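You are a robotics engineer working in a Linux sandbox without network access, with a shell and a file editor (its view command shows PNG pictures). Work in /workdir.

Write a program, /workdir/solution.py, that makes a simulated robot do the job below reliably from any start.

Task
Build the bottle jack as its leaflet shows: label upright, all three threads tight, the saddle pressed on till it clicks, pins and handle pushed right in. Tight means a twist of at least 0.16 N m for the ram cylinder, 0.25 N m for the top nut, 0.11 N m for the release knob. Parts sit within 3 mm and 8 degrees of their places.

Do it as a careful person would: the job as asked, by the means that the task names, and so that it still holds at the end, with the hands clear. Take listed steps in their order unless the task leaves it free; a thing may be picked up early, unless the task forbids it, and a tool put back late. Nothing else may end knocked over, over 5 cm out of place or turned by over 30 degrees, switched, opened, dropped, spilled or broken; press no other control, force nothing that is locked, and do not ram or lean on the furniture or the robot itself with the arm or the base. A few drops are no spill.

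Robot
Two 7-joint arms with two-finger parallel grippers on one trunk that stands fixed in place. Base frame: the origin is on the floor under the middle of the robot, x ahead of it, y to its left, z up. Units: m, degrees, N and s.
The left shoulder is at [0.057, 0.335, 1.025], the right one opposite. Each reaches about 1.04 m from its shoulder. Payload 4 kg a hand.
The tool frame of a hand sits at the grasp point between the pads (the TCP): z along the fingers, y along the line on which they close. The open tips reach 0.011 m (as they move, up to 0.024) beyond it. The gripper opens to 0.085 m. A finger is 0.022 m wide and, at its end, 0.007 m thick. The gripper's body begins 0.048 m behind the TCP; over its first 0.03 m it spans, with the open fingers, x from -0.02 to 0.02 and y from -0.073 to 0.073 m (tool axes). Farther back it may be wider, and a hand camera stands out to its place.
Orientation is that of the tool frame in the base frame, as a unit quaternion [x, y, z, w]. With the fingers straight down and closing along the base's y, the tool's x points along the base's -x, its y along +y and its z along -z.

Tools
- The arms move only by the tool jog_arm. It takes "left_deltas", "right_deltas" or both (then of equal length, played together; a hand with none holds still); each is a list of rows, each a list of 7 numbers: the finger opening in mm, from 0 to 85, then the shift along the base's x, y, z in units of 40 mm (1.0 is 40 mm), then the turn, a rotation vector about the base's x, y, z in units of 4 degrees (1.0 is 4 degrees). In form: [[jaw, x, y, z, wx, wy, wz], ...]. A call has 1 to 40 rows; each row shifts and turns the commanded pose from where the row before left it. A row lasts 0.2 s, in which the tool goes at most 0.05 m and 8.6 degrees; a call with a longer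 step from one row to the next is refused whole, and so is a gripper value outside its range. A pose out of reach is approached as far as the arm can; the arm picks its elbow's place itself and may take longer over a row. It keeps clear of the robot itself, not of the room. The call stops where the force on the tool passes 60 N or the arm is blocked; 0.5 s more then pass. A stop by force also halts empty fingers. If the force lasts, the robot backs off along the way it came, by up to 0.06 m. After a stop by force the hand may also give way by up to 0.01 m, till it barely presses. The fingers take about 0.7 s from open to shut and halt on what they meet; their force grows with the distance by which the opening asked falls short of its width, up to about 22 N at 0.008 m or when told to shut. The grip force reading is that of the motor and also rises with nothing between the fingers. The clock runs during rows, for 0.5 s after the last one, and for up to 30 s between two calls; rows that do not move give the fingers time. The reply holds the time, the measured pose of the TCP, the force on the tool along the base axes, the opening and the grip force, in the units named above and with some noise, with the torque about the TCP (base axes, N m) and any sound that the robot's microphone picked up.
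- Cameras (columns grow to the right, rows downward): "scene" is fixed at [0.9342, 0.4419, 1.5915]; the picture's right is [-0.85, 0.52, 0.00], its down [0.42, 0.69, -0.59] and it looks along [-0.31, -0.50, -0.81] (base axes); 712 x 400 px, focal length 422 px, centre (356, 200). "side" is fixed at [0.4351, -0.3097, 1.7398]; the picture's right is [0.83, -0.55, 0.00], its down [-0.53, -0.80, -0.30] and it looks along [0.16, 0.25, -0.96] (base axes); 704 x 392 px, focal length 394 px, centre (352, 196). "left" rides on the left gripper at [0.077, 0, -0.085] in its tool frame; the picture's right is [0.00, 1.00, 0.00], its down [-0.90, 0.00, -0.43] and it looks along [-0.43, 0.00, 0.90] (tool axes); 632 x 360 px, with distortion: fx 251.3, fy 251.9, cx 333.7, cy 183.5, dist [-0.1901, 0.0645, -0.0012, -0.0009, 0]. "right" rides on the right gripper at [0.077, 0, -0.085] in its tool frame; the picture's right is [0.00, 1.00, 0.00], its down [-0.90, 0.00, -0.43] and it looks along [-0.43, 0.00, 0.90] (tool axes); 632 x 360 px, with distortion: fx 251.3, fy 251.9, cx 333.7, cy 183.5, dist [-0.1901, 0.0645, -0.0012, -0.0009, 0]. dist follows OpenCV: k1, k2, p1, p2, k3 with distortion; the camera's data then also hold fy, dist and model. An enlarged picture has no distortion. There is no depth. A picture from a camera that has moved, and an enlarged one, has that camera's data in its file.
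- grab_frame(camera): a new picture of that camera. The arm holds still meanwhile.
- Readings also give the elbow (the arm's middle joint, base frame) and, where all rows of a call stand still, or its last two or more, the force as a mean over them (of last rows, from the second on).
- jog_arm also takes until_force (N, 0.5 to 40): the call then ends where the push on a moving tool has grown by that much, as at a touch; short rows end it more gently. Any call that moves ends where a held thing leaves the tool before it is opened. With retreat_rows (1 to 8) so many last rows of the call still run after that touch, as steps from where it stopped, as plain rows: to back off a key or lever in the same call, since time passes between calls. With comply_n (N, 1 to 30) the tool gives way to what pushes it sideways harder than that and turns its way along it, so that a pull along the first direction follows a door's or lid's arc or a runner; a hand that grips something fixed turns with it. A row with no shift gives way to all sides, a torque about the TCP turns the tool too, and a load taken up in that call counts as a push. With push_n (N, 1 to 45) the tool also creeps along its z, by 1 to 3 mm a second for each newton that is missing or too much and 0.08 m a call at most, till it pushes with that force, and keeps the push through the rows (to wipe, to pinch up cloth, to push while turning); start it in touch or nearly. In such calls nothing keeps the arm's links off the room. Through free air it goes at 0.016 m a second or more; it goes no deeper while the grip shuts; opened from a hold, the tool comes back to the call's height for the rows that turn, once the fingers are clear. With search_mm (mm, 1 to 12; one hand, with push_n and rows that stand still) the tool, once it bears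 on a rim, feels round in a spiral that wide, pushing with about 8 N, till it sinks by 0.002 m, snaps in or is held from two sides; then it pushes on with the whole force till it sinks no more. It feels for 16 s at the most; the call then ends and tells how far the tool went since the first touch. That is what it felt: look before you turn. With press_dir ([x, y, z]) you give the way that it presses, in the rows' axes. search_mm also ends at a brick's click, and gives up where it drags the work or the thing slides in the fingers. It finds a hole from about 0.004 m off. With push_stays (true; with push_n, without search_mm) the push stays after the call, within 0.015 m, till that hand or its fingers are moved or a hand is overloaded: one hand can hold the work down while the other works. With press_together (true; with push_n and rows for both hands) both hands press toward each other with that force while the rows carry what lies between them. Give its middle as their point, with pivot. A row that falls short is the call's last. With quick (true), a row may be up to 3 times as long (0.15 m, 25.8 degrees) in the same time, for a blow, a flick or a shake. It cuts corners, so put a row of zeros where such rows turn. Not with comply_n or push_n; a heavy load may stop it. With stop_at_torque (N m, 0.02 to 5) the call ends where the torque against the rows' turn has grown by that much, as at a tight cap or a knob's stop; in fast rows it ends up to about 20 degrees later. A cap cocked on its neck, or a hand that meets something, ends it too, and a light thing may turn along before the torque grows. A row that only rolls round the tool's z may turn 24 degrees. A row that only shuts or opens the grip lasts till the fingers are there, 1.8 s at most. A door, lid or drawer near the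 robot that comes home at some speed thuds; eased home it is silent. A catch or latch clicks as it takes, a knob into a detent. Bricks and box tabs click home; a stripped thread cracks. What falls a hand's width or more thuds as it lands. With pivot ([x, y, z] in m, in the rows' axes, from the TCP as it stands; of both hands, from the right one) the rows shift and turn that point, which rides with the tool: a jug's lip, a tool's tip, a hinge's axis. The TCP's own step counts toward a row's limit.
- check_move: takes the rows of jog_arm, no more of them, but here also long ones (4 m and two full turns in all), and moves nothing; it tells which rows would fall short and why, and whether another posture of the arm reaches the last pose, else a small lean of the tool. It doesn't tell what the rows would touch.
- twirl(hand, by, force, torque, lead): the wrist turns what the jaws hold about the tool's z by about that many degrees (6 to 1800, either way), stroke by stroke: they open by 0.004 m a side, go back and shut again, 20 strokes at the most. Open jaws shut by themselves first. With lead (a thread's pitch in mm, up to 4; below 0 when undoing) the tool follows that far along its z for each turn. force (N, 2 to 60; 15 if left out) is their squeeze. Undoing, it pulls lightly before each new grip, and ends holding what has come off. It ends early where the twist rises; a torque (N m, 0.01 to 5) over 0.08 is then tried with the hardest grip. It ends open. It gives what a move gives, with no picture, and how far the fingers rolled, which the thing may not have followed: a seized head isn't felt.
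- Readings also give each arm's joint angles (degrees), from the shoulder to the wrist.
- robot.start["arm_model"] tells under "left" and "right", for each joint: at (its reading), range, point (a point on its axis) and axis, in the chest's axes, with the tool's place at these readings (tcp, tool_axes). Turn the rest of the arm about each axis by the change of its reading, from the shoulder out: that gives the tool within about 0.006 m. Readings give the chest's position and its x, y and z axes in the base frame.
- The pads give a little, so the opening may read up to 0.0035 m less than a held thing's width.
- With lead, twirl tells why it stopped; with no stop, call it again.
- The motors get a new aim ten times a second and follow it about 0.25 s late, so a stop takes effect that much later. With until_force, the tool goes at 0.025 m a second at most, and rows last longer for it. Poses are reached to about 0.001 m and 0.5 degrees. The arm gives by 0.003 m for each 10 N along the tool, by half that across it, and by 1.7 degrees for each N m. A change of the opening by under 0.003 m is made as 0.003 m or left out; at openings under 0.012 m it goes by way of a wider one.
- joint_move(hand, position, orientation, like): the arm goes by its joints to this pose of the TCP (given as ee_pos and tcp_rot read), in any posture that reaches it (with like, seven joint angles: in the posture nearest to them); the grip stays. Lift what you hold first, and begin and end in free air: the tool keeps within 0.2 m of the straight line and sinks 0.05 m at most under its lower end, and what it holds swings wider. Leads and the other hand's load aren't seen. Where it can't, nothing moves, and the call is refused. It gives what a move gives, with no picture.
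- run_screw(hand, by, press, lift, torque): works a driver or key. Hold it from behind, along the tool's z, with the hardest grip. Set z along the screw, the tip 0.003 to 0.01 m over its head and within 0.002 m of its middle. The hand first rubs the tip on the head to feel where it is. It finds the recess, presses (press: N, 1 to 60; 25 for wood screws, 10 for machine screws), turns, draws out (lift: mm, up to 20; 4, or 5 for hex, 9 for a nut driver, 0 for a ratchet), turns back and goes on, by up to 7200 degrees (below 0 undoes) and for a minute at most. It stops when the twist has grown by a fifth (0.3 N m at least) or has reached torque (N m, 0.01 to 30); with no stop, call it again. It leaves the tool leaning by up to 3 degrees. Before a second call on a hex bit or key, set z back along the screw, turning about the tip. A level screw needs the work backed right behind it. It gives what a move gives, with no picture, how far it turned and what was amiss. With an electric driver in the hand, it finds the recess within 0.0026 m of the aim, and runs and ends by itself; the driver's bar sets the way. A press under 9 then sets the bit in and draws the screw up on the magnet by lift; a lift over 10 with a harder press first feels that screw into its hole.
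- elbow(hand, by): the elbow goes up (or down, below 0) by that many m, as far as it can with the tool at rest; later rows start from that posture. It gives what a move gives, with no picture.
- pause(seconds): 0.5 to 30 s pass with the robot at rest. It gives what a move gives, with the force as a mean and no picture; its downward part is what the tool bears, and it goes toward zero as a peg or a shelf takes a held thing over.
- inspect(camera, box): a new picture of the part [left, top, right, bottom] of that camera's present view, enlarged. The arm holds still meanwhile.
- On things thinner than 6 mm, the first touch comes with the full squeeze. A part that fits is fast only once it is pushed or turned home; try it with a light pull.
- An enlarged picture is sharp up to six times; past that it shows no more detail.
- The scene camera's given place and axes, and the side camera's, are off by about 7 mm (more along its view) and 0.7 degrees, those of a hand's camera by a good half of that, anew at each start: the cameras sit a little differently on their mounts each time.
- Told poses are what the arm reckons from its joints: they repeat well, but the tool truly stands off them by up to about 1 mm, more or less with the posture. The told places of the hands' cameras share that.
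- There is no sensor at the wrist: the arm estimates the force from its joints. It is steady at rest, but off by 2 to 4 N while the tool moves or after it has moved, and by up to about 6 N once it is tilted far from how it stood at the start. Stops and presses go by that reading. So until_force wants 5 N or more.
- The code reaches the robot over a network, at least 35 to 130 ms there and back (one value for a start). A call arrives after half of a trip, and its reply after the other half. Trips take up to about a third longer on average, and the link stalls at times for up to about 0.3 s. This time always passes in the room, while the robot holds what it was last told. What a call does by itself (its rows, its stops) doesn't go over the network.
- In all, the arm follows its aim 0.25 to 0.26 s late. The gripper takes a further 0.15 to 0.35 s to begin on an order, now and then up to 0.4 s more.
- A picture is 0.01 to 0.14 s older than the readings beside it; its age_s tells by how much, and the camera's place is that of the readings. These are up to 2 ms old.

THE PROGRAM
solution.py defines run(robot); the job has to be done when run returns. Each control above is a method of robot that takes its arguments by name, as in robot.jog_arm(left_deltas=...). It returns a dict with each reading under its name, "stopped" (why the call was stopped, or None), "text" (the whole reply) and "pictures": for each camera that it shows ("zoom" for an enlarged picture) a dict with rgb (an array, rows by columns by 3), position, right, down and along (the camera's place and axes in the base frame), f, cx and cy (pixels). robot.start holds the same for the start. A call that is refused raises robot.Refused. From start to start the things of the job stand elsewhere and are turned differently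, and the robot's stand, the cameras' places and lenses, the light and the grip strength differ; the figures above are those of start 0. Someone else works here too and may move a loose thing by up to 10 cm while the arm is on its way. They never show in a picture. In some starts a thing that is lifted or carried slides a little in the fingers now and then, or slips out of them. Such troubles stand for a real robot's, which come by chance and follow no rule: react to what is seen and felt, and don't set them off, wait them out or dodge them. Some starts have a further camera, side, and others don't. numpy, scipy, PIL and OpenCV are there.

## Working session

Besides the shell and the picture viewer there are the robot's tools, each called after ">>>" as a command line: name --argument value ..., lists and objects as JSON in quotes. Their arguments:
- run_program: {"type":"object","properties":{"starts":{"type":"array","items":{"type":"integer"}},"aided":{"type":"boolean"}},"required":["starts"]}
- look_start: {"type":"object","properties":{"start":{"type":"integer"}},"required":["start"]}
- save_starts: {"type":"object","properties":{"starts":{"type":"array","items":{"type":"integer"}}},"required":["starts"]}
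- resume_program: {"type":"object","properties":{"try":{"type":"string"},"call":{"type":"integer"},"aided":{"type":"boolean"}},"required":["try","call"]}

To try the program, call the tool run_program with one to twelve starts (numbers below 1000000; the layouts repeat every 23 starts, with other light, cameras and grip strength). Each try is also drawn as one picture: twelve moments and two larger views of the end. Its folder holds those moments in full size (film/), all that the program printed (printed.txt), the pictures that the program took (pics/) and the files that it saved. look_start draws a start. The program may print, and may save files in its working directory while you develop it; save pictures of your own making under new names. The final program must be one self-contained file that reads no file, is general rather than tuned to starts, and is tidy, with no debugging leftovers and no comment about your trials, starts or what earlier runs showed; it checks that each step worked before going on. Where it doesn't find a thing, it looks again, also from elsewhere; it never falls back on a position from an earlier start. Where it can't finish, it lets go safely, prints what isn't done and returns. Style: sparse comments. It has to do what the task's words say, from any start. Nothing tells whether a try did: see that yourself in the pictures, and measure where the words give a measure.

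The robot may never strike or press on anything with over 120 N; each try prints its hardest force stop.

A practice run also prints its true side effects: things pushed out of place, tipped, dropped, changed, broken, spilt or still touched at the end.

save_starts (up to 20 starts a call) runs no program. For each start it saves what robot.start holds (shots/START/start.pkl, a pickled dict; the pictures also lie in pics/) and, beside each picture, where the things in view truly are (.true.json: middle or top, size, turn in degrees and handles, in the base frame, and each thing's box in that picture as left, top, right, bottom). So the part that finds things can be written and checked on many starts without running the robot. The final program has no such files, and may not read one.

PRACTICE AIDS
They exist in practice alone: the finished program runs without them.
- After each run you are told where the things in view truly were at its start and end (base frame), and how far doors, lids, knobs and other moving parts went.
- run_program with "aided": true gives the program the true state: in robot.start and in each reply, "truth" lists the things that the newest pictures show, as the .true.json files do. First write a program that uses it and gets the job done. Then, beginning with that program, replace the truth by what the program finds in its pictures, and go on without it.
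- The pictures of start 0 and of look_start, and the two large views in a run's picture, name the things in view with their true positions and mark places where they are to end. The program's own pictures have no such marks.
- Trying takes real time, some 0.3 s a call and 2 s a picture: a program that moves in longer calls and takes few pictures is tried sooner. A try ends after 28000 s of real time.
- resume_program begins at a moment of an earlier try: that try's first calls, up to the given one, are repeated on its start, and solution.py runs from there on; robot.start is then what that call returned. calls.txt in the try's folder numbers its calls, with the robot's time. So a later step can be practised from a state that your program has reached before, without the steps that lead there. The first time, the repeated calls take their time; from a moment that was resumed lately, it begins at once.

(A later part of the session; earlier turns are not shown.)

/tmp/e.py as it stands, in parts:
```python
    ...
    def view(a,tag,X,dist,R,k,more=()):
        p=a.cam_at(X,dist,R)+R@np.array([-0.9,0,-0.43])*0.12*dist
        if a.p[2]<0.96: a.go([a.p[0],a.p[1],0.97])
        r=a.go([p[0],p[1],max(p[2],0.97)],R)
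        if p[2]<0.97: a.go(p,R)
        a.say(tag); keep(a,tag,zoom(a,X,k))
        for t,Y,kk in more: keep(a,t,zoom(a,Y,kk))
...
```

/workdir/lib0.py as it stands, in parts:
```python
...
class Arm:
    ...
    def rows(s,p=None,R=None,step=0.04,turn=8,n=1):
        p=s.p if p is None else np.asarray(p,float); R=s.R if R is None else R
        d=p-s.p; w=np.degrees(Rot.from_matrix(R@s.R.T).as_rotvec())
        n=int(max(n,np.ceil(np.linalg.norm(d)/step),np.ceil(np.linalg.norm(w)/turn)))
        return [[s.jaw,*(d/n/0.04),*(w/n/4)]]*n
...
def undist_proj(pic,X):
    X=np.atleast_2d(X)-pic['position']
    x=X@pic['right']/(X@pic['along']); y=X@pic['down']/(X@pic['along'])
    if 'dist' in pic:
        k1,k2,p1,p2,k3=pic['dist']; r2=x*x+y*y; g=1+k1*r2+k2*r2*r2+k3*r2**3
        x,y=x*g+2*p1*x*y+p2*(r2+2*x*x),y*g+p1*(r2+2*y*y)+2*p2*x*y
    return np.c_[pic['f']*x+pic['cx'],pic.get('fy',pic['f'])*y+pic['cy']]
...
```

View /tmp/m.png

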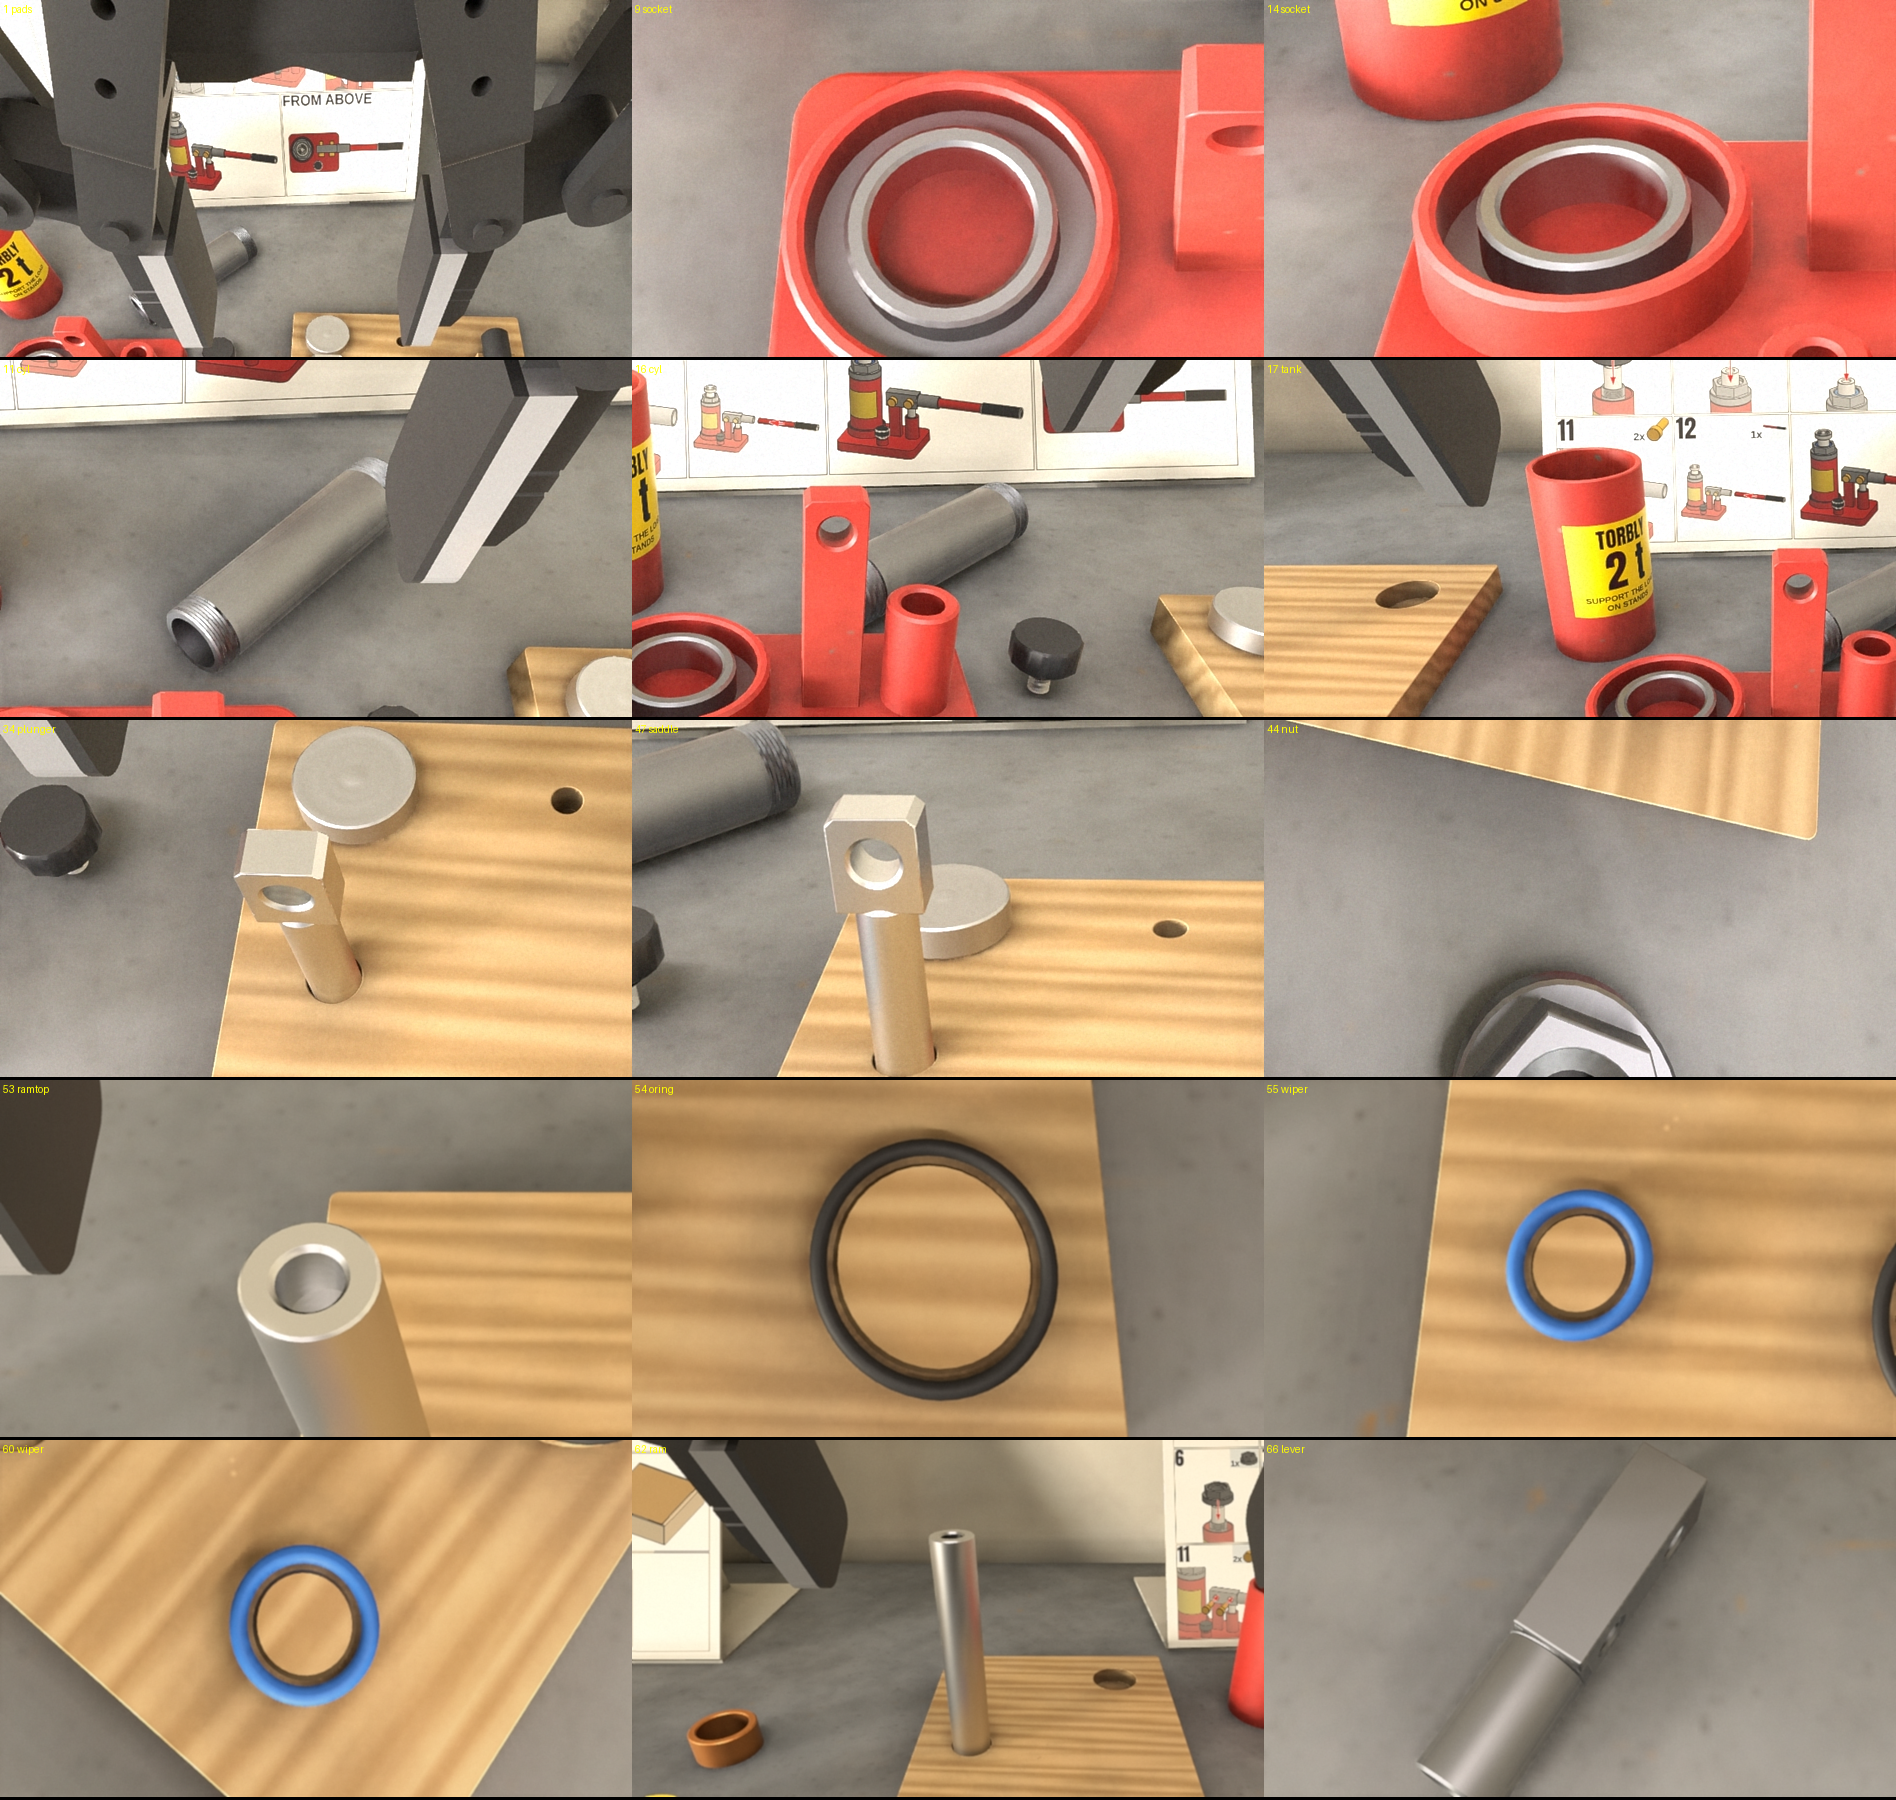

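```bash
mkdir -p /workdir/src; cd /workdir/src; cat > 00_head.py <<'EOF'
"""Builds the bottle jack with two arms, finding and checking every part by fitting its edges in pictures."""
from collections import namedtuple
from functools import lru_cache

import cv2
import numpy as np
from scipy.spatial.transform import Rotation

MM = 0.001
X, Y, Z = np.eye(3)


# ---------------------------------------------------------------- geometry

def unit(v):
    v = np.asarray(v, float)
    return v / np.maximum(np.linalg.norm(v, axis=-1, keepdims=True), 1e-12)


def norm(v):
    return float(np.linalg.norm(v))


def wrap(degrees, period=360):
    return (degrees + period / 2) % period - period / 2


def shift(x=0.0, y=0.0, z=0.0):
    T = np.eye(4)
    T[:3, 3] = x if np.ndim(x) else (x, y, z)
    return T


def mm(x=0.0, y=0.0, z=0.0):
    return shift(x * MM, y * MM, z * MM)


def turn(axis, degrees, about=(0, 0, 0)):
    T = np.eye(4)
    T[:3, :3] = cv2.Rodrigues(unit(axis) * np.radians(degrees))[0]
    T[:3, 3] = about - T[:3, :3] @ about
    return T


def frame(p, y, z):
    """The pose at p with that z axis and a y axis as near to y as it can be."""
    z = unit(z)
    x = unit(np.cross(y, z))
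    T = shift(p)
    T[:3, :3] = np.c_[x, np.cross(z, x), z]
    return T


def inv(T):
    out = np.eye(4)
    out[:3, :3] = T[:3, :3].T
    out[:3, 3] = -T[:3, :3].T @ T[:3, 3]
    return out


def apply(T, points):
    return np.asarray(points) @ T[:3, :3].T + T[:3, 3]


def pos(T):
    return T[:3, 3].copy()


def yaw_of(T):
    return np.degrees(np.arctan2(T[1, 0], T[0, 0]))


def angle(a, b):
    return float(np.degrees(np.arccos(np.clip(unit(a) @ unit(b), -1, 1))))


def rotvec(R):
    return Rotation.from_matrix(R[:3, :3]).as_rotvec()


def twist_of(T):
    return np.r_[T[:3, 3], rotvec(T)]


def from_twist(v):
    T = shift(v[:3])
    T[:3, :3] = cv2.Rodrigues(np.array(v[3:], float))[0]
    return T


def blend(A, B, t):
    T = from_twist(np.r_[0, 0, 0, rotvec(B[:3, :3] @ A[:3, :3].T) * t]) @ A
    T[:3, 3] = pos(A) + (pos(B) - pos(A)) * t
    return T


def apart(A, B):
    """Distance and angle in degrees between two poses."""
    return norm(pos(A) - pos(B)), np.degrees(norm(rotvec(inv(A) @ B)))


def slack(x, y, z, rx, ry, rz):
    """How far a pose may be off along and about its own axes, in mm and degrees."""
    return np.r_[np.array([x, y, z]) * MM, np.radians([rx, ry, rz])]


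EYE = np.eye(4)
ALONG_X = turn(Y, 90)
ALONG_Y = turn(X, -90)


class Solid:
    """A box (three half sizes) or a tube (inner radius, outer radius, half length) about the origin of T."""

    def __init__(self, T, size, tube=False):
        self.T, self.size, self.tube = T, np.asarray(size, float), tube
        self.radius = norm(self.size[1:] if tube else self.size)

    def moved(self, T):
        return Solid(T @ self.T, self.size, self.tube)

    def local(self, points):
        return (points - self.T[:3, 3]) @ self.T[:3, :3]

    def distance(self, points):
        p = self.local(points)
        if self.tube:
            inner, outer, half = self.size
            r = np.hypot(p[:, 0], p[:, 1])
            d = np.c_[np.maximum(r - outer, inner - r) if inner else r - outer, np.abs(p[:, 2]) - half]
        else:
            d = np.abs(p) - self.size
        return np.linalg.norm(np.maximum(d, 0), axis=1) + np.minimum(d.max(1), 0)

    def hides(self, points, eye, skin=0.7 * MM):
        p = self.local(points)
        d = self.local(eye) - p + 1e-12
        axes = [2] if self.tube else [0, 1, 2]
        half = np.maximum(self.size[axes] - skin, 0.2 * MM)
        a, b = (-half - p[:, axes]) / d[:, axes], (half - p[:, axes]) / d[:, axes]
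        near, far = np.maximum(np.minimum(a, b).max(1), 0), np.minimum(np.maximum(a, b).min(1), 1)
        if not self.tube:
            return near < far
        dd = (d[:, :2] ** 2).sum(1)
        mid = -(p[:, :2] * d[:, :2]).sum(1) / dd
        miss = (p[:, :2] ** 2).sum(1) - mid ** 2 * dd
        out = np.sqrt(np.maximum((self.size[1] - skin) ** 2 - miss, 0) / dd)
        near, far = np.maximum(near, mid - out), np.minimum(far, mid + out)
        if not self.size[0]:
            return near < far
        bore = np.sqrt(np.maximum((self.size[0] + skin) ** 2 - miss, 0) / dd)
        return (near < far) & ((near < mid - bore) | (far > mid + bore))

    def surface(self, spacing):
        def ticks(half):
            return np.linspace(-half, half, int(np.ceil(2 * half / spacing)) + 1)
        if not self.tube:
            grid = np.stack(np.meshgrid(*map(ticks, self.size)), -1).reshape(-1, 3)
            return apply(self.T, grid[(np.abs(grid) > self.size - 1e-9).any(1)])
        inner, outer, half = self.size
        radii = (inner + outer) / 2 + ticks((outer - inner) / 2)
        circles = [(outer, z) for z in ticks(half)] + [(r, z) for r in radii[:-1] for z in (-half, half)]
        return apply(self.T, np.concatenate([circle(r, z, int(6.3 * r / spacing) + 1) for r, z in circles]))


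def circle(r, z, count):
    a = np.arange(count) * 2 * np.pi / count
    return np.c_[r * np.cos(a), r * np.sin(a), np.full(count, z)]


def block(x0, x1, y0, y1, z0, z1, T=EYE):
    return Solid(T @ mm((x0 + x1) / 2, (y0 + y1) / 2, (z0 + z1) / 2), np.abs([x1 - x0, y1 - y0, z1 - z0]) * MM / 2)


def tube(inner, outer, z0, z1, T=EYE):
    return Solid(T @ mm(z=(z0 + z1) / 2), np.array([inner, outer, (z1 - z0) / 2]) * MM, True)


def hidden(points, eye, solids):
    out = np.zeros(len(points), bool)
    if not len(points):
        return out
    middle = points.mean(0)
    reach = np.sqrt(((points - middle) ** 2).sum(1).max())
    ray = eye - middle
    for s in solids:
        c = s.T[:3, 3] - middle
        if norm(c - ray * np.clip(c @ ray / (ray @ ray), 0, 1)) < reach + s.radius:
            out |= s.hides(points, eye)
    return out


Edges = namedtuple("Edges", "at along weight")


class Shape:
    """Surfaces, for their creases and outlines, and plain solids, for what they hide or hit. Sizes are in mm."""

    def __init__(self, surfaces, solids):
        self.solids = solids
        self.at, self.along, self.length, self.left, self.right = map(np.concatenate, zip(*surfaces))
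        self.sharp = (self.left * self.right).sum(1) < 0.85
        self.centre = (self.at.min(0) + self.at.max(0)) / 2
        self.radius = np.linalg.norm(self.at - self.centre, axis=1).max()
        self.hull = np.concatenate([s.surface(6 * MM) for s in solids] or [self.at])

    def placed(self, T):
        return [s.moved(T) for s in self.solids]

    def seen(self, T, eye, others=()):
        """The edges that show from eye, in the shape's own frame."""
        local = apply(inv(T), eye)
        ray = local - self.at
        a, b = (self.left * ray).sum(1) > 0, (self.right * ray).sum(1) > 0
        i = np.flatnonzero((a != b) | (self.sharp & a))
        i = i[~hidden(self.at[i], local, self.solids)]
        i = i[~hidden(apply(T, self.at[i]), eye, others)]
        return Edges(self.at[i], self.along[i], self.length[i] * np.where(a[i] != b[i], 1.0, 0.5))


def loft(rings, T=EYE, spacing=2.5 * MM):
    """Edge samples of the skin over closed rings, each with the normals of the faces on its two sides."""
    v = apply(T, np.array(rings) * MM)
    nxt = np.roll(v, -1, 1)
    face = unit(np.cross(nxt[1:] - v[:-1], v[1:] - nxt[:-1]))
    start = np.r_[v[1:-1].reshape(-1, 3), v[:-1].reshape(-1, 3)]
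    end = np.r_[nxt[1:-1].reshape(-1, 3), v[1:].reshape(-1, 3)]
    left = np.r_[face[:-1].reshape(-1, 3), face.reshape(-1, 3)]
    right = np.r_[face[1:].reshape(-1, 3), np.roll(face, 1, 1).reshape(-1, 3)]
    length = np.linalg.norm(end - start, axis=1)
    count = np.where((left * right).sum(1) < 0.9999, np.ceil(length / spacing), 0).astype(int)
    i = np.repeat(np.arange(len(count)), count)
    t = (np.arange(len(i)) - (np.cumsum(count) - count)[i] + 0.5) / count[i]
    return start[i] + (end - start)[i] * t[:, None], unit(end - start)[i], length[i] / count[i], left[i], right[i]


def lathe(profile, T=EYE, sides=48):
    """The profile (radius, height) runs outward along the bottom, up the outside and inward along the top."""
    return loft([circle(r, z, sides) for r, z in profile], T)


def prism(outline, z0, z1, bevel=0.0, T=EYE):
    outline = np.array(outline, float)
    middle = (outline.min(0) + outline.max(0)) / 2
    half = outline.max(0) - middle
    inset = middle + (outline - middle) * (1 - bevel / half)
    levels = [(outline * 0 + middle, z0), (inset, z0), (outline, z0 + bevel),
              (outline, z1 - bevel), (inset, z1), (outline * 0 + middle, z1)]
    if not bevel:
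        levels = levels[:2] + levels[4:]
    return loft([np.c_[o, np.full(len(o), z)] for o, z in levels], T)


def rectangle(x0, x1, y0, y1, radius=0.0):
    corners = [(x1 - radius, y1 - radius), (x0 + radius, y1 - radius), (x0 + radius, y0 + radius), (x1 - radius, y0 + radius)]
    arc = np.radians(np.linspace(0, 90, 7) if radius else [0])
    return [(x + radius * np.cos(a + k * np.pi / 2), y + radius * np.sin(a + k * np.pi / 2))
            for k, (x, y) in enumerate(corners) for a in arc]


def cross_hole(radius, half, bevel, T):
    return lathe([(radius + 2, half), (radius + bevel, half), (radius, half - bevel),
                  (radius, bevel - half), (radius + bevel, -half), (radius + 2, -half)], T, 32)


def torus(middle, thick):
    a = np.radians(np.arange(-1, 17) * 22.5)
    return lathe(np.c_[middle + thick * np.cos(a), thick * np.sin(a)])

EOF
cat > 20_vision.py <<'EOF'

# ---------------------------------------------------------------- pictures

def camera_pose(picture):
    return frame(picture["position"], picture["down"], picture["along"])


class View:
    """An undistorted picture with its camera's pose and the solids that stand in its way."""

    def __init__(self, picture, T, screens=()):
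        self.rgb = picture["rgb"]
        self.f, self.centre = picture["f"], np.array([picture["cx"], picture["cy"]]) - 0.5
        self.T, self.screens = T, list(screens)
        self.size = np.array(self.rgb.shape[1::-1])
        self.levels = {}

    @property
    def eye(self):
        return self.T[:3, 3]

    def project(self, points):
        c = (points - self.eye) @ self.T[:3, :3]
        depth = np.maximum(c[..., 2], 0.01)
        return c[..., :2] / depth[..., None] * self.f + self.centre, depth

    def inside(self, uv, border=3):
        return ((uv > border) & (uv < self.size - 1 - border)).all(-1)

    def on_plane(self, uv, z):
        ray = np.c_[(np.asarray(uv) - self.centre) / self.f, np.ones(len(uv))] @ self.T[:3, :3].T
        return self.eye + ray * ((z - self.eye[2]) / np.minimum(ray[:, 2], -1e-3))[:, None]

    def colours(self, points):
        uv = self.project(points)[0].astype(np.float32)
        return cv2.remap(self.rgb, uv[None], None, cv2.INTER_LINEAR, borderMode=cv2.BORDER_REPLICATE)[0].astype(float)

    def slopes(self, level):
        """Slopes of log brightness in each colour at half size per level, in units of the picture's grain."""
        if level not in self.levels:
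            image = self.rgb.astype(np.float32)
            for _ in range(level):
                image = cv2.pyrDown(image)
            image = np.log(cv2.GaussianBlur(image, (0, 0), 0.6 if level else 1.0) + 30)
            gx, gy = (cv2.Sobel(image, cv2.CV_32F, k, 1 - k, scale=0.125) for k in (1, 0))
            grain = max(np.percentile(np.sqrt((gx * gx + gy * gy).sum(2)), 35), 0.003)
            self.levels[level] = gx / grain, gy / grain
        return self.levels[level]

    def lay(self, T, edges):
        """Where the edges fall in the picture: points, normals, depths and weights, and which fall inside."""
        at = apply(T, edges.at)
        uv, depth = self.project(at)
        tangent = self.project(at + edges.along @ T[:3, :3].T * 1e-4)[0] - uv
        foreshortening = np.minimum(np.linalg.norm(tangent, axis=1) * depth / self.f / 1e-4, 1)
        normal = unit(tangent)[:, ::-1] * (1, -1)
        return uv, normal, depth, edges.weight * foreshortening, self.inside(uv) & (depth > 0.02)

    def search(self, uv, normal, spread):
        """The offset along each normal to the edge that the picture shows near it, and how sure that is."""
        level = int(np.clip(np.log2(max(spread, 1) / 1.8), 0, 3))
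        scale = 2 ** level
        spread = max(spread / scale, 1.1)
        steps = np.arange(-int(2.5 * spread) - 2, int(2.5 * spread) + 3)
        line = uv[:, None] / scale + normal[:, None] * steps[:, None]
        tangent = (normal[:, ::-1] * (1, -1))[:, None]
        gx, gy = (sum(cv2.remap(g, (line + k * tangent).astype(np.float32), None, cv2.INTER_LINEAR)
                      for k in (-1.5, 0, 1.5)) / 3 for g in self.slopes(level))
        nx, ny = normal[:, None, None, 0], normal[:, None, None, 1]
        across = np.linalg.norm(gx * nx + gy * ny, axis=2)
        lengthwise = np.linalg.norm(gy * nx - gx * ny, axis=2)[:, 1:-1]
        a, b, c = across[:, :-2], across[:, 1:-1], across[:, 2:]
        offset = steps[1:-1] + np.clip(0.5 * (c - a) / np.maximum(2 * b - a - c, 1e-6), -0.5, 0.5)
        clean = np.maximum(b - 1.5 * lengthwise, 0) * (b >= a) * (b > c)
        strength = clean ** 2 / (clean ** 2 + 9)
        near = strength * np.exp(-0.5 * (offset / spread) ** 2)
        pull = near * np.sqrt(clean)
        return scale * (pull * offset).sum(1) / (pull.sum(1) + 1e-9), near.max(1)


Fit = namedtuple("Fit", "T score length doubt")
COARSE = (4, 2.5, 1.5, 0.8, 0.45, 0.3)
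FINE = (1.5, 0.8, 0.45, 0.3)


def match(view, T, edges, spread):
    """For each edge sample: how a small motion of the shape shifts it, how far off it is, its weight and sureness."""
    uv, normal, depth, weight, inside = view.lay(T, edges)
    if inside.sum() < 4:
        return np.zeros((0, 6)), np.zeros(0), np.zeros(0), np.zeros(0)
    uv, normal, depth, weight, at = (a[inside] for a in (uv, normal, depth, weight, edges.at))
    offset, sure = view.search(uv, normal, spread * view.f / np.median(depth))
    pull = np.c_[normal, -(normal * (uv - view.centre)).sum(1) / view.f] @ view.T[:3, :3].T @ T[:3, :3]
    return np.c_[pull, np.cross(at, pull)], offset * depth / view.f, weight, sure


def solve(measure, T, give, spreads):
    """Moves T, held to its start by give, till the matches that measure(T, spread) lists agree."""
    start, stiffness = T, np.diag(1 / np.maximum(give, 1e-6) ** 2)
    for spread in np.repeat(spreads, 3) * MM:
        J, off, weight, sure = map(np.concatenate, zip(*measure(T, spread)))
        w = weight * sure / (6 * MM * spread ** 2)
        H = J.T @ (J * w[:, None]) + stiffness
        T = T @ from_twist(np.linalg.solve(H, J.T @ (w * off) - stiffness @ twist_of(inv(start) @ T)))
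    score = float(weight @ sure / (weight.sum() + 5 * MM))
    return Fit(T, score, float(weight.sum()), np.sqrt(np.diag(np.linalg.inv(H))))


def fit(shape, T, views, give, others=(), spreads=COARSE):
    shown = {}

    def measure(T, spread):
        if spread not in shown:
            shown[spread] = [shape.seen(T, v.eye, [*v.screens, *others]) for v in views]
        return [match(v, T, edges, spread) for v, edges in zip(views, shown[spread])]
    return solve(measure, T, give, spreads)

EOF
cat > 10_hand.py <<'EOF'

# ---------------------------------------------------------------- the gripper

MOUNT = frame([0.077, 0, -0.0845], [-0.9026, 0, -0.4305], [-0.4305, 0, 0.9026])


def tip_reach(opening):
    """How far the fingertips stand beyond the TCP at that opening, in mm."""
    return np.sqrt(57.5 ** 2 - (opening / 2 - 5.7) ** 2) - 33


def link(a, b, thick, wide):
    a, b = np.array([0, *a]), np.array([0, *b])
    return block(-thick, thick, -wide, wide, -thick / 2, norm(b - a) + thick / 2, frame(a * MM, X, b - a))


@lru_cache(None)
def gripper(opening):
    """Pads and the rest of the hand as solids in the tool frame; the opening is in whole mm."""
    y, tip = opening / 2, tip_reach(opening)
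    knuckle = np.array([y + 7.5, tip - 44.5])
    swing = np.arctan2(37, 44) - np.arctan2(knuckle[0] - 13.2, knuckle[1] + 77.5)
    crank = np.array([30.6, -83.5]) + 31.8 * np.array([np.cos(swing - 0.13), np.sin(swing - 0.13)])
    pads = [block(-11, 11, y, y + 7.5, tip - 37.5, tip)]
    body = [block(-8, 8, y + 7, y + 13, tip - 40, tip - 9),
            block(-13.5, 13.5, y + 1, y + 29, tip - 56, tip - 38),
            link((13.2, -77.5), knuckle, 6, 19.5),
            link(crank, knuckle + (18, -6.5), 6, 14),
            link((30.6, -83.5), crank, 7, 10)]
    pads, body = ([s.moved(turn(Z, a)) for s in side for a in (0, 180)] for side in (pads, body))
    body += [block(-30, 30, -38, 38, -100, -64), tube(0, 43, -220, -88),
             block(30, 100, -24, 24, -128, -72), block(0, 85, -48, 48, -205, -140)]
    return pads, body


def pad_faces(opening):
    """The light side faces of the pads, which the hand's camera always sees."""
    y, tip = opening / 2, tip_reach(opening)
    faces = [prism(rectangle(-tip, 37.5 - tip, a, a + 6.5), 10.9, 11, 0, ALONG_X) for a in (y + 1, -y - 7.5)]
    return Shape(faces, []).seen(EYE, pos(MOUNT))

EOF
cd ..; cat > tools/dev.py <<'EOF'
import sys,glob,pickle,numpy as np
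from PIL import Image,ImageDraw
np.set_printoptions(precision=3, suppress=True, linewidth=200)
for f in sorted(glob.glob('/workdir/src/[0-8]*.py')): exec(compile(open(f).read(),f,'exec'))
def overlay(view,items,k=1,crop=None,text=''):
    im=Image.fromarray(view.rgb).resize((view.size[0]*k,view.size[1]*k),Image.BICUBIC); d=ImageDraw.Draw(im)
    for it in items:
        T,e=it[1],it[0]
        if isinstance(e,Shape): e=e.seen(T,view.eye,view.screens+list(it[2] if len(it)>2 else []))
        uv=(view.project(apply(T,e.at))[0]+0.5)*k
        for u,v in uv: d.rectangle([u-1,v-1,u,v],fill=(0,255,0))
    if crop: im=im.crop([c*k for c in crop])
    if view.size[0]==632: im=im.rotate(180)
    ImageDraw.Draw(im).text((3,3),text,fill=(255,255,0))
    return im
def sheet(ims,nc=3,out='/tmp/m.png',scale=1):
    w=max(i.size[0] for i in ims); h=max(i.size[1] for i in ims)
    W=Image.new('RGB',(w*nc,h*((len(ims)+nc-1)//nc)))
    for j,im in enumerate(ims): W.paste(im,((j%nc)*w,(j//nc)*h))
    if scale!=1: W=W.resize((int(W.size[0]*scale),int(W.size[1]*scale)),Image.LANCZOS)
    W.save(out)
def show(T): return f"{(pos(T)*1000).round(2)} rv {np.degrees(rotvec(T)).round(2)}"
EOF
cat > /tmp/t.py <<'EOF'
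exec(open('/workdir/tools/dev.py').read())
log=pickle.load(open('runs/007_start14/log.pkl','rb'))
ims=[]
for h in ('right','left'):
    es=[e for e in log if e['tag']=='pads' and e['hand']==h]
    vs=[View(e['pic'],MOUNT) for e in es]; ed=[pad_faces(e['w']*1000) for e in es]
    best=None
    for dx in (-4,0,4):
      for dy in (-4,0,4):
        T0=shift(MOUNT[:3,:3]@np.array([dx,dy,0])*MM)
        f=solve(lambda T,s:[match(v,T,e,s) for v,e in zip(vs,ed)],T0,slack(3,3,3,.4,.4,.4),(2,1,.5,.25,.15))
        print(h,show(f.T),round(f.score,3))
        if best is None or f.score>best.score: best=f
    ims+=[overlay(v,[(e,best.T)],1) for v,e in list(zip(vs,ed))[:3]]
sheet(ims)
EOF
python3 /tmp/t.py
```

```text
right [ 2.19 -2.93  3.17] rv [ 0.2  -0.17 -0.31] 0.394
right [ 2.19 -2.9  -1.81] rv [ 0.15 -0.18 -0.25] 0.345
right [-2.72 -3.64 -0.59] rv [ 0.29 -0.54  0.01] 0.206
right [3.37 2.92 2.66] rv [ 0.14  0.2  -0.31] 0.498
right [1.46 3.47 4.63] rv [ 0.53 -0.2   0.67] 0.51
right [-2.2  0.8  3.4] rv [-0.1   0.12  0.42] 0.251
right [2.2  3.69 3.73] rv [ 0.17 -0.06 -0.29] 0.588
right [2.2  3.69 3.73] rv [ 0.17 -0.06 -0.29] 0.586
right [2.19 3.7  0.8 ] rv [ 0.16 -0.09 -0.25] 0.526
left [ 3.58 -3.03 -0.68] rv [ 0.16 -0.51  0.12] 0.404
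left [ 0.76 -2.49  0.55] rv [-0.07 -0.04 -0.22] 0.246
left [-6.22 -4.76  1.1 ] rv [ 0.19 -0.11 -1.41] 0.341
left [2.69 3.32 0.77] rv [ 0.23 -0.43  1.07] 0.523
left [-0.79  0.71  3.17] rv [0.21 0.03 0.78] 0.305
left [-0.76  0.7   3.12] rv [0.18 0.02 0.79] 0.303
left [2.81 3.41 0.69] rv [ 0.25 -0.44  1.13] 0.54
left [2.81 3.4  0.69] rv [ 0.25 -0.44  1.13] 0.54
left [ 2.91  3.45 -3.37] rv [ 0.07 -0.07  1.11] 0.527
```

View /tmp/m.png

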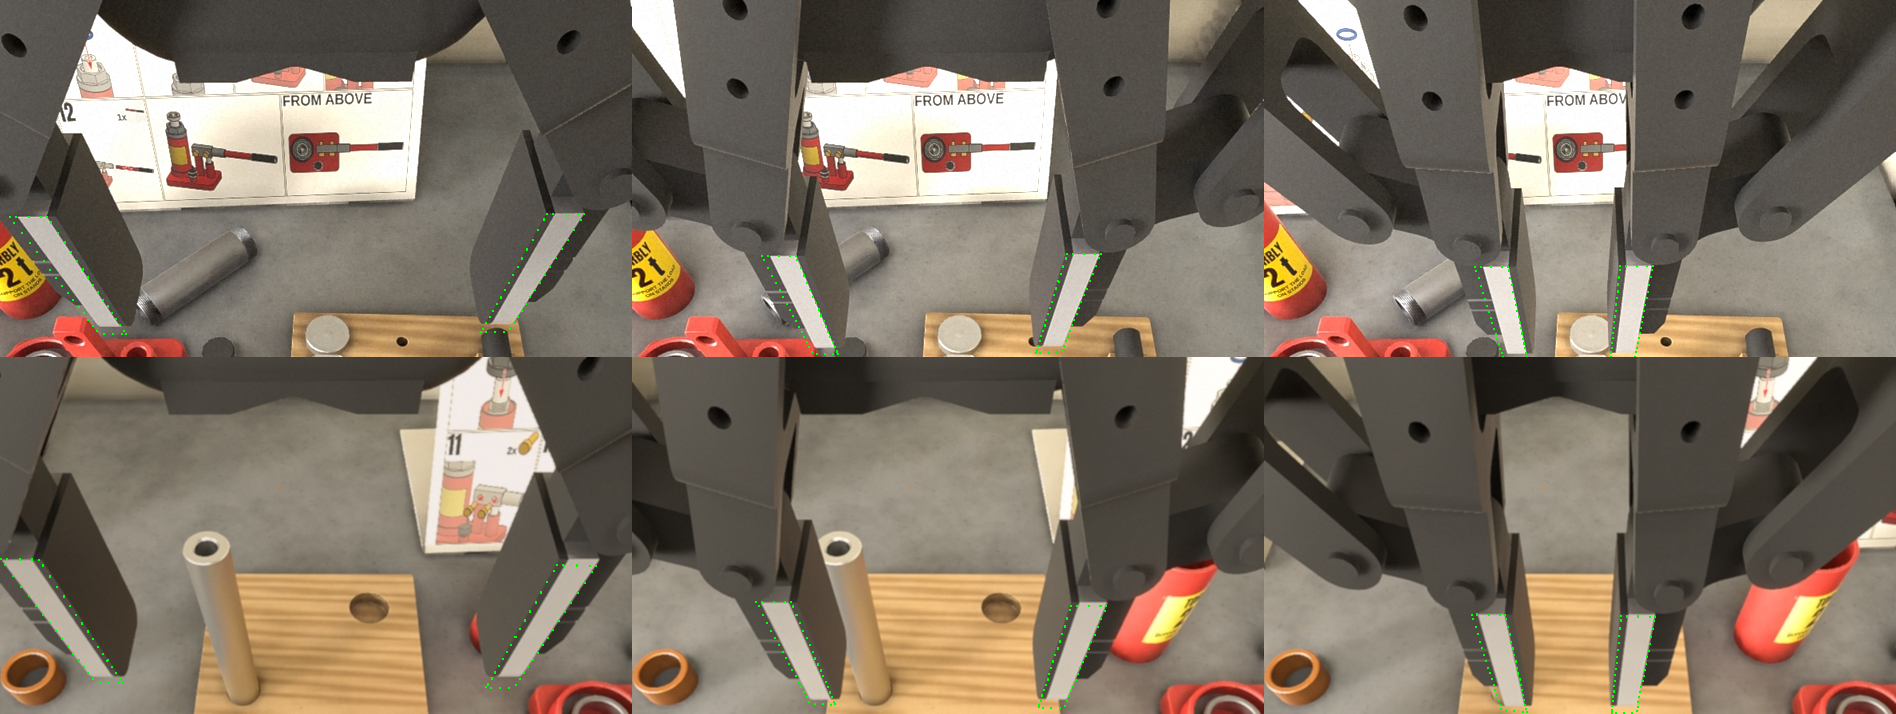

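```bash
cd /workdir; cat >> tools/dev.py <<'EOF'
from scipy.optimize import least_squares
def toolpose(pic): return camera_pose(pic)@inv(MOUNT)
def mkview(e,D=None):
    D=EYE if D is None else D
    tool=toolpose(e['pic']); pads,body=gripper(int(round(e['w']*1000)))
    v=View(e['pic'],tool@D@MOUNT,[s.moved(tool) for s in pads+body[:-3]]); v.tool=tool
    return v
import builtins
def dimfit(build,P,free,T,views,give,cam=False,spreads=(2,1.2,.7,.4,.25,.2),others=(),eps=0.3,D=None,quiet=False):
    """free dims + pose (+ camera correction) + per-picture shift"""
    P=dict(P); D=EYE.copy() if D is None else D; T0=T.copy(); P0=dict(P)
    groups={}; gi=[groups.setdefault(tuple(np.round(pos(v.tool),3)),len(groups)) for v in views]
    E=np.zeros((len(groups),3))
    for sp in np.repeat(spreads,2):
        sh=build(**P); rows=[]; rhs=[]; ws=[]
        dd=[]
        for k in free:
            for h in (0.003,-0.003):
                s2=build(**{**P,k:P[k]+h})
                if len(s2.at)==len(sh.at): break
            dd.append((s2.at-sh.at)/h)
        index={tuple(a):i for i,a in enumerate(np.c_[sh.at,sh.along])}
        n=6+len(free)+6+3*len(groups); sc=[]
        for v,g in zip(views,gi):
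            if cam: v.T=v.tool@D@MOUNT
            base=v.T.copy(); v.T=shift(E[g])@v.T
            e=sh.seen(T,v.eye,[*v.screens,*others]); ins=v.lay(T,e)[4]
            J,off,w,sure=match(v,T,e,sp*MM); v.T=base
            if not len(off): continue
            ids=np.array([index[tuple(a)] for a in np.c_[e.at,e.along][ins]])
            A=np.zeros((len(off),n)); A[:,:6]=J
            for j,d in enumerate(dd): A[:,6+j]=(J[:,:3]*d[ids]).sum(1)
            if cam:
                M=inv(v.tool@D)@T; pl=J[:,:3]@M[:3,:3].T; at=apply(M,e.at[ins]); A[:,6+len(free):12+len(free)]=-np.c_[pl,np.cross(at,pl)]
            A[:,12+len(free)+3*g:15+len(free)+3*g]=-J[:,:3]@T[:3,:3].T
            rows.append(A); rhs.append(off); ws.append(w*sure/(6*MM*(sp*MM)**2)); sc.append(w@sure/w.sum())
        A=np.vstack(rows); b=np.concatenate(rhs); w=np.concatenate(ws)
        pr=1/np.r_[np.maximum(give,1e-6),[3.]*len(free),slack(4,4,4,.5,.5,.5),[eps*MM]*E.size]**2
        x0=np.r_[twist_of(inv(T0)@T),[P[k]-P0[k] for k in free],twist_of(D),E.ravel()]
        H=A.T@(A*w[:,None])+np.diag(pr); x=np.linalg.solve(H,A.T@(w*b)-pr*x0)
        T=T@from_twist(x[:6])
        for j,k in enumerate(free): P[k]+=x[6+j]
        if cam: D=D@from_twist(x[6+len(free):12+len(free)])
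        E+=x[12+len(free):].reshape(-1,3)
    sd=np.sqrt(np.diag(np.linalg.inv(H)))
    if not quiet:
        print('T',show(T),'score',np.round(sc,2)); print('  ',' '.join(f"{k}={P[k]:.2f}({sd[6+j]:.2f})" for j,k in enumerate(free)))
        if cam: print('D',show(D),'\nE',(E*1000).round(2).tolist())
    return P,T,D
EOF
cat > /tmp/t.py <<'EOF'
exec(open('/workdir/tools/dev.py').read())
log=pickle.load(open('runs/007_start14/log.pkl','rb'))
def base(x0,x1,y0,y1,h,cr,ro,ri,rh,so,si,sh,fl,py,px,pw,ph,hz,hr,by,bo,bi,bh,kx,ky,ko,ki,kh,c,pc,sc,bev):
    K=mm(kx,ky);Bp=mm(0,by)
    return Shape([prism(rectangle(x0,x1,y0,y1,cr),0,h,bev),
      lathe([(ro+1,h),(ro,h),(ro,rh-c),(ro-c,rh),(ri+c,rh),(ri,rh-c),(ri,fl),(so,fl),(so,sh-sc),(so-sc,sh),(si+sc,sh),(si,sh-sc),(si,h),(0,h)]),
      prism([(-pw+pc,-ph),(pw-pc,-ph),(pw,-ph+pc),(pw,-h),(-pw,-h),(-pw,-ph+pc)],-px,px,0,mm(0,py)@turn(Z,90)@turn(X,-90)),
      cross_hole(hr,px,1,mm(0,py,hz)@ALONG_X),
      lathe([(bo+1,h),(bo,h),(bo,bh-c),(bo-c,bh),(bi+c,bh),(bi,bh-c),(bi,h)],Bp,32),
      lathe([(ko+1,h),(ko,h),(ko,kh-c),(ko-c,kh),(ki+c,kh),(ki,kh-c),(ki,h)],K,32)],
      [block(x0,x1,y0,y1,0,h),tube(ri,ro,h,rh),tube(si,so,h,sh),block(-px,px,py-pw,py+pw,h,ph),tube(bi,bo,h,bh,Bp),tube(ki,ko,h,kh,K)])
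P=dict(x0=-65,x1=35,y0=-107,y1=35,h=16,cr=10,ro=33,ri=29.5,rh=31,so=20.5,si=16.5,sh=29,fl=19,py=-53,px=7,pw=10,ph=96,hz=84,hr=5.5,by=-85,bo=11,bi=6.5,bh=55,kx=-45,ky=-44,ko=9.5,ki=4.5,kh=26,c=.8,pc=2,sc=.8,bev=1)
D=mm(2.2,3.7,3.7)@from_twist(np.radians([0,0,0,.17,-.06,-.29]))
vs=[mkview(e,inv(D)) for e in log if e['tag'] in('base','socket') and e['hand']=='right']
T=shift(0.604,-0.004,0.74)
P,T,D=dimfit(base,P,[],T,vs,slack(5,5,3,0,0,2),cam=True,spreads=(3,2,1.5),D=inv(D))
P,T,D=dimfit(base,P,[k for k in P if k not in('c','pc','sc','bev','cr')],T,vs,slack(5,5,2,0,0,2),cam=True,spreads=(2,1.5,1,.7),D=D)
P,T,D=dimfit(base,P,list(P),T,vs,slack(5,5,2,0,0,2),cam=True,spreads=(.6,.4,.3,.2,.15),D=D)
pickle.dump((P,T,D),open('/tmp/base.pkl','wb'))
s=base(**P)
sheet([overlay(vs[i],[(s,T)]) for i in (0,1,2,3,4,6)])
EOF
time python3 /tmp/t.py
```

```text
T [602.59  -4.91 737.13] rv [ 0.   -0.    0.94] score [0.69 0.62 0.72 0.64 0.7  0.72 0.72 0.64 0.57 0.52]
   
D [ 0.14 -0.35 -3.73] rv [ 0.77 -0.82 -0.06] 
E [[-0.11, -0.24, -0.14], [-0.11, 0.26, -0.03], [-0.35, -0.17, -0.11], [0.2, 0.02, 0.05], [0.37, 0.13, 0.26]]
T [600.92  -5.26 739.66] rv [0.   0.   0.37] score [0.64 0.72 0.59 0.67 0.61 0.67 0.62 0.7  0.55 0.58]
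   x0=-62.36(0.57) x1=38.07(0.35) y0=-105.51(0.95) y1=36.71(0.34) h=16.08(0.29) ro=31.26(0.28) ri=29.55(0.27) rh=29.42(0.35) so=19.62(0.18) si=17.93(0.18) sh=29.45(0.36) fl=16.68(0.40) py=-54.58(0.51) px=8.11(0.15) pw=9.89(0.13) ph=95.08(0.94) hz=85.77(0.94) hr=4.36(0.37) by=-84.29(0.78) bo=9.94(0.16) bi=7.76(0.20) bh=54.83(0.58) kx=-43.62(0.43) ky=-44.23(0.43) ko=9.16(0.16) ki=6.04(0.20) kh=23.74(0.43)
D [-0.87 -3.39 -4.82] rv [-0.17 -0.66  0.04] 
E [[0.04, -0.01, 0.18], [-0.22, -0.05, -0.03], [-0.07, -0.05, -0.32], [0.02, 0.08, 0.12], [0.24, 0.03, -0.0]]
T [601.    -5.58 741.33] rv [0.   0.   0.27] score [0.57 0.41 0.49 0.34 0.55 0.36 0.55 0.37 0.46 0.29]
   x0=-61.54(0.58) x1=37.40(0.35) y0=-104.13(0.97) y1=36.56(0.34) h=15.79(0.16) cr=11.46(0.13) ro=30.96(0.29) ri=29.39(0.27) rh=29.27(0.28) so=19.08(0.18) si=18.24(0.17) sh=29.59(0.28) fl=16.77(0.17) py=-53.87(0.50) px=8.05(0.08) pw=9.85(0.09) ph=94.80(0.89) hz=85.05(0.80) hr=4.09(0.10) by=-83.28(0.78) bo=9.58(0.09) bi=8.23(0.09) bh=54.47(0.51) kx=-43.84(0.41) ky=-43.90(0.41) ko=9.23(0.09) ki=6.25(0.08) kh=23.41(0.24) c=0.79(0.02) pc=1.84(0.06) sc=0.39(0.02) bev=0.06(0.02)
D [-1.1  -2.75 -3.72] rv [-0.05 -0.89  0.17] 
E [[-0.04, 0.01, 0.25], [-0.47, -0.12, 0.52], [-0.11, 0.03, -1.11], [0.21, 0.09, 0.04], [0.42, -0.01, 0.26]]
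real	0m6.253s
user	0m8.606s
sys	0m0.218s
```

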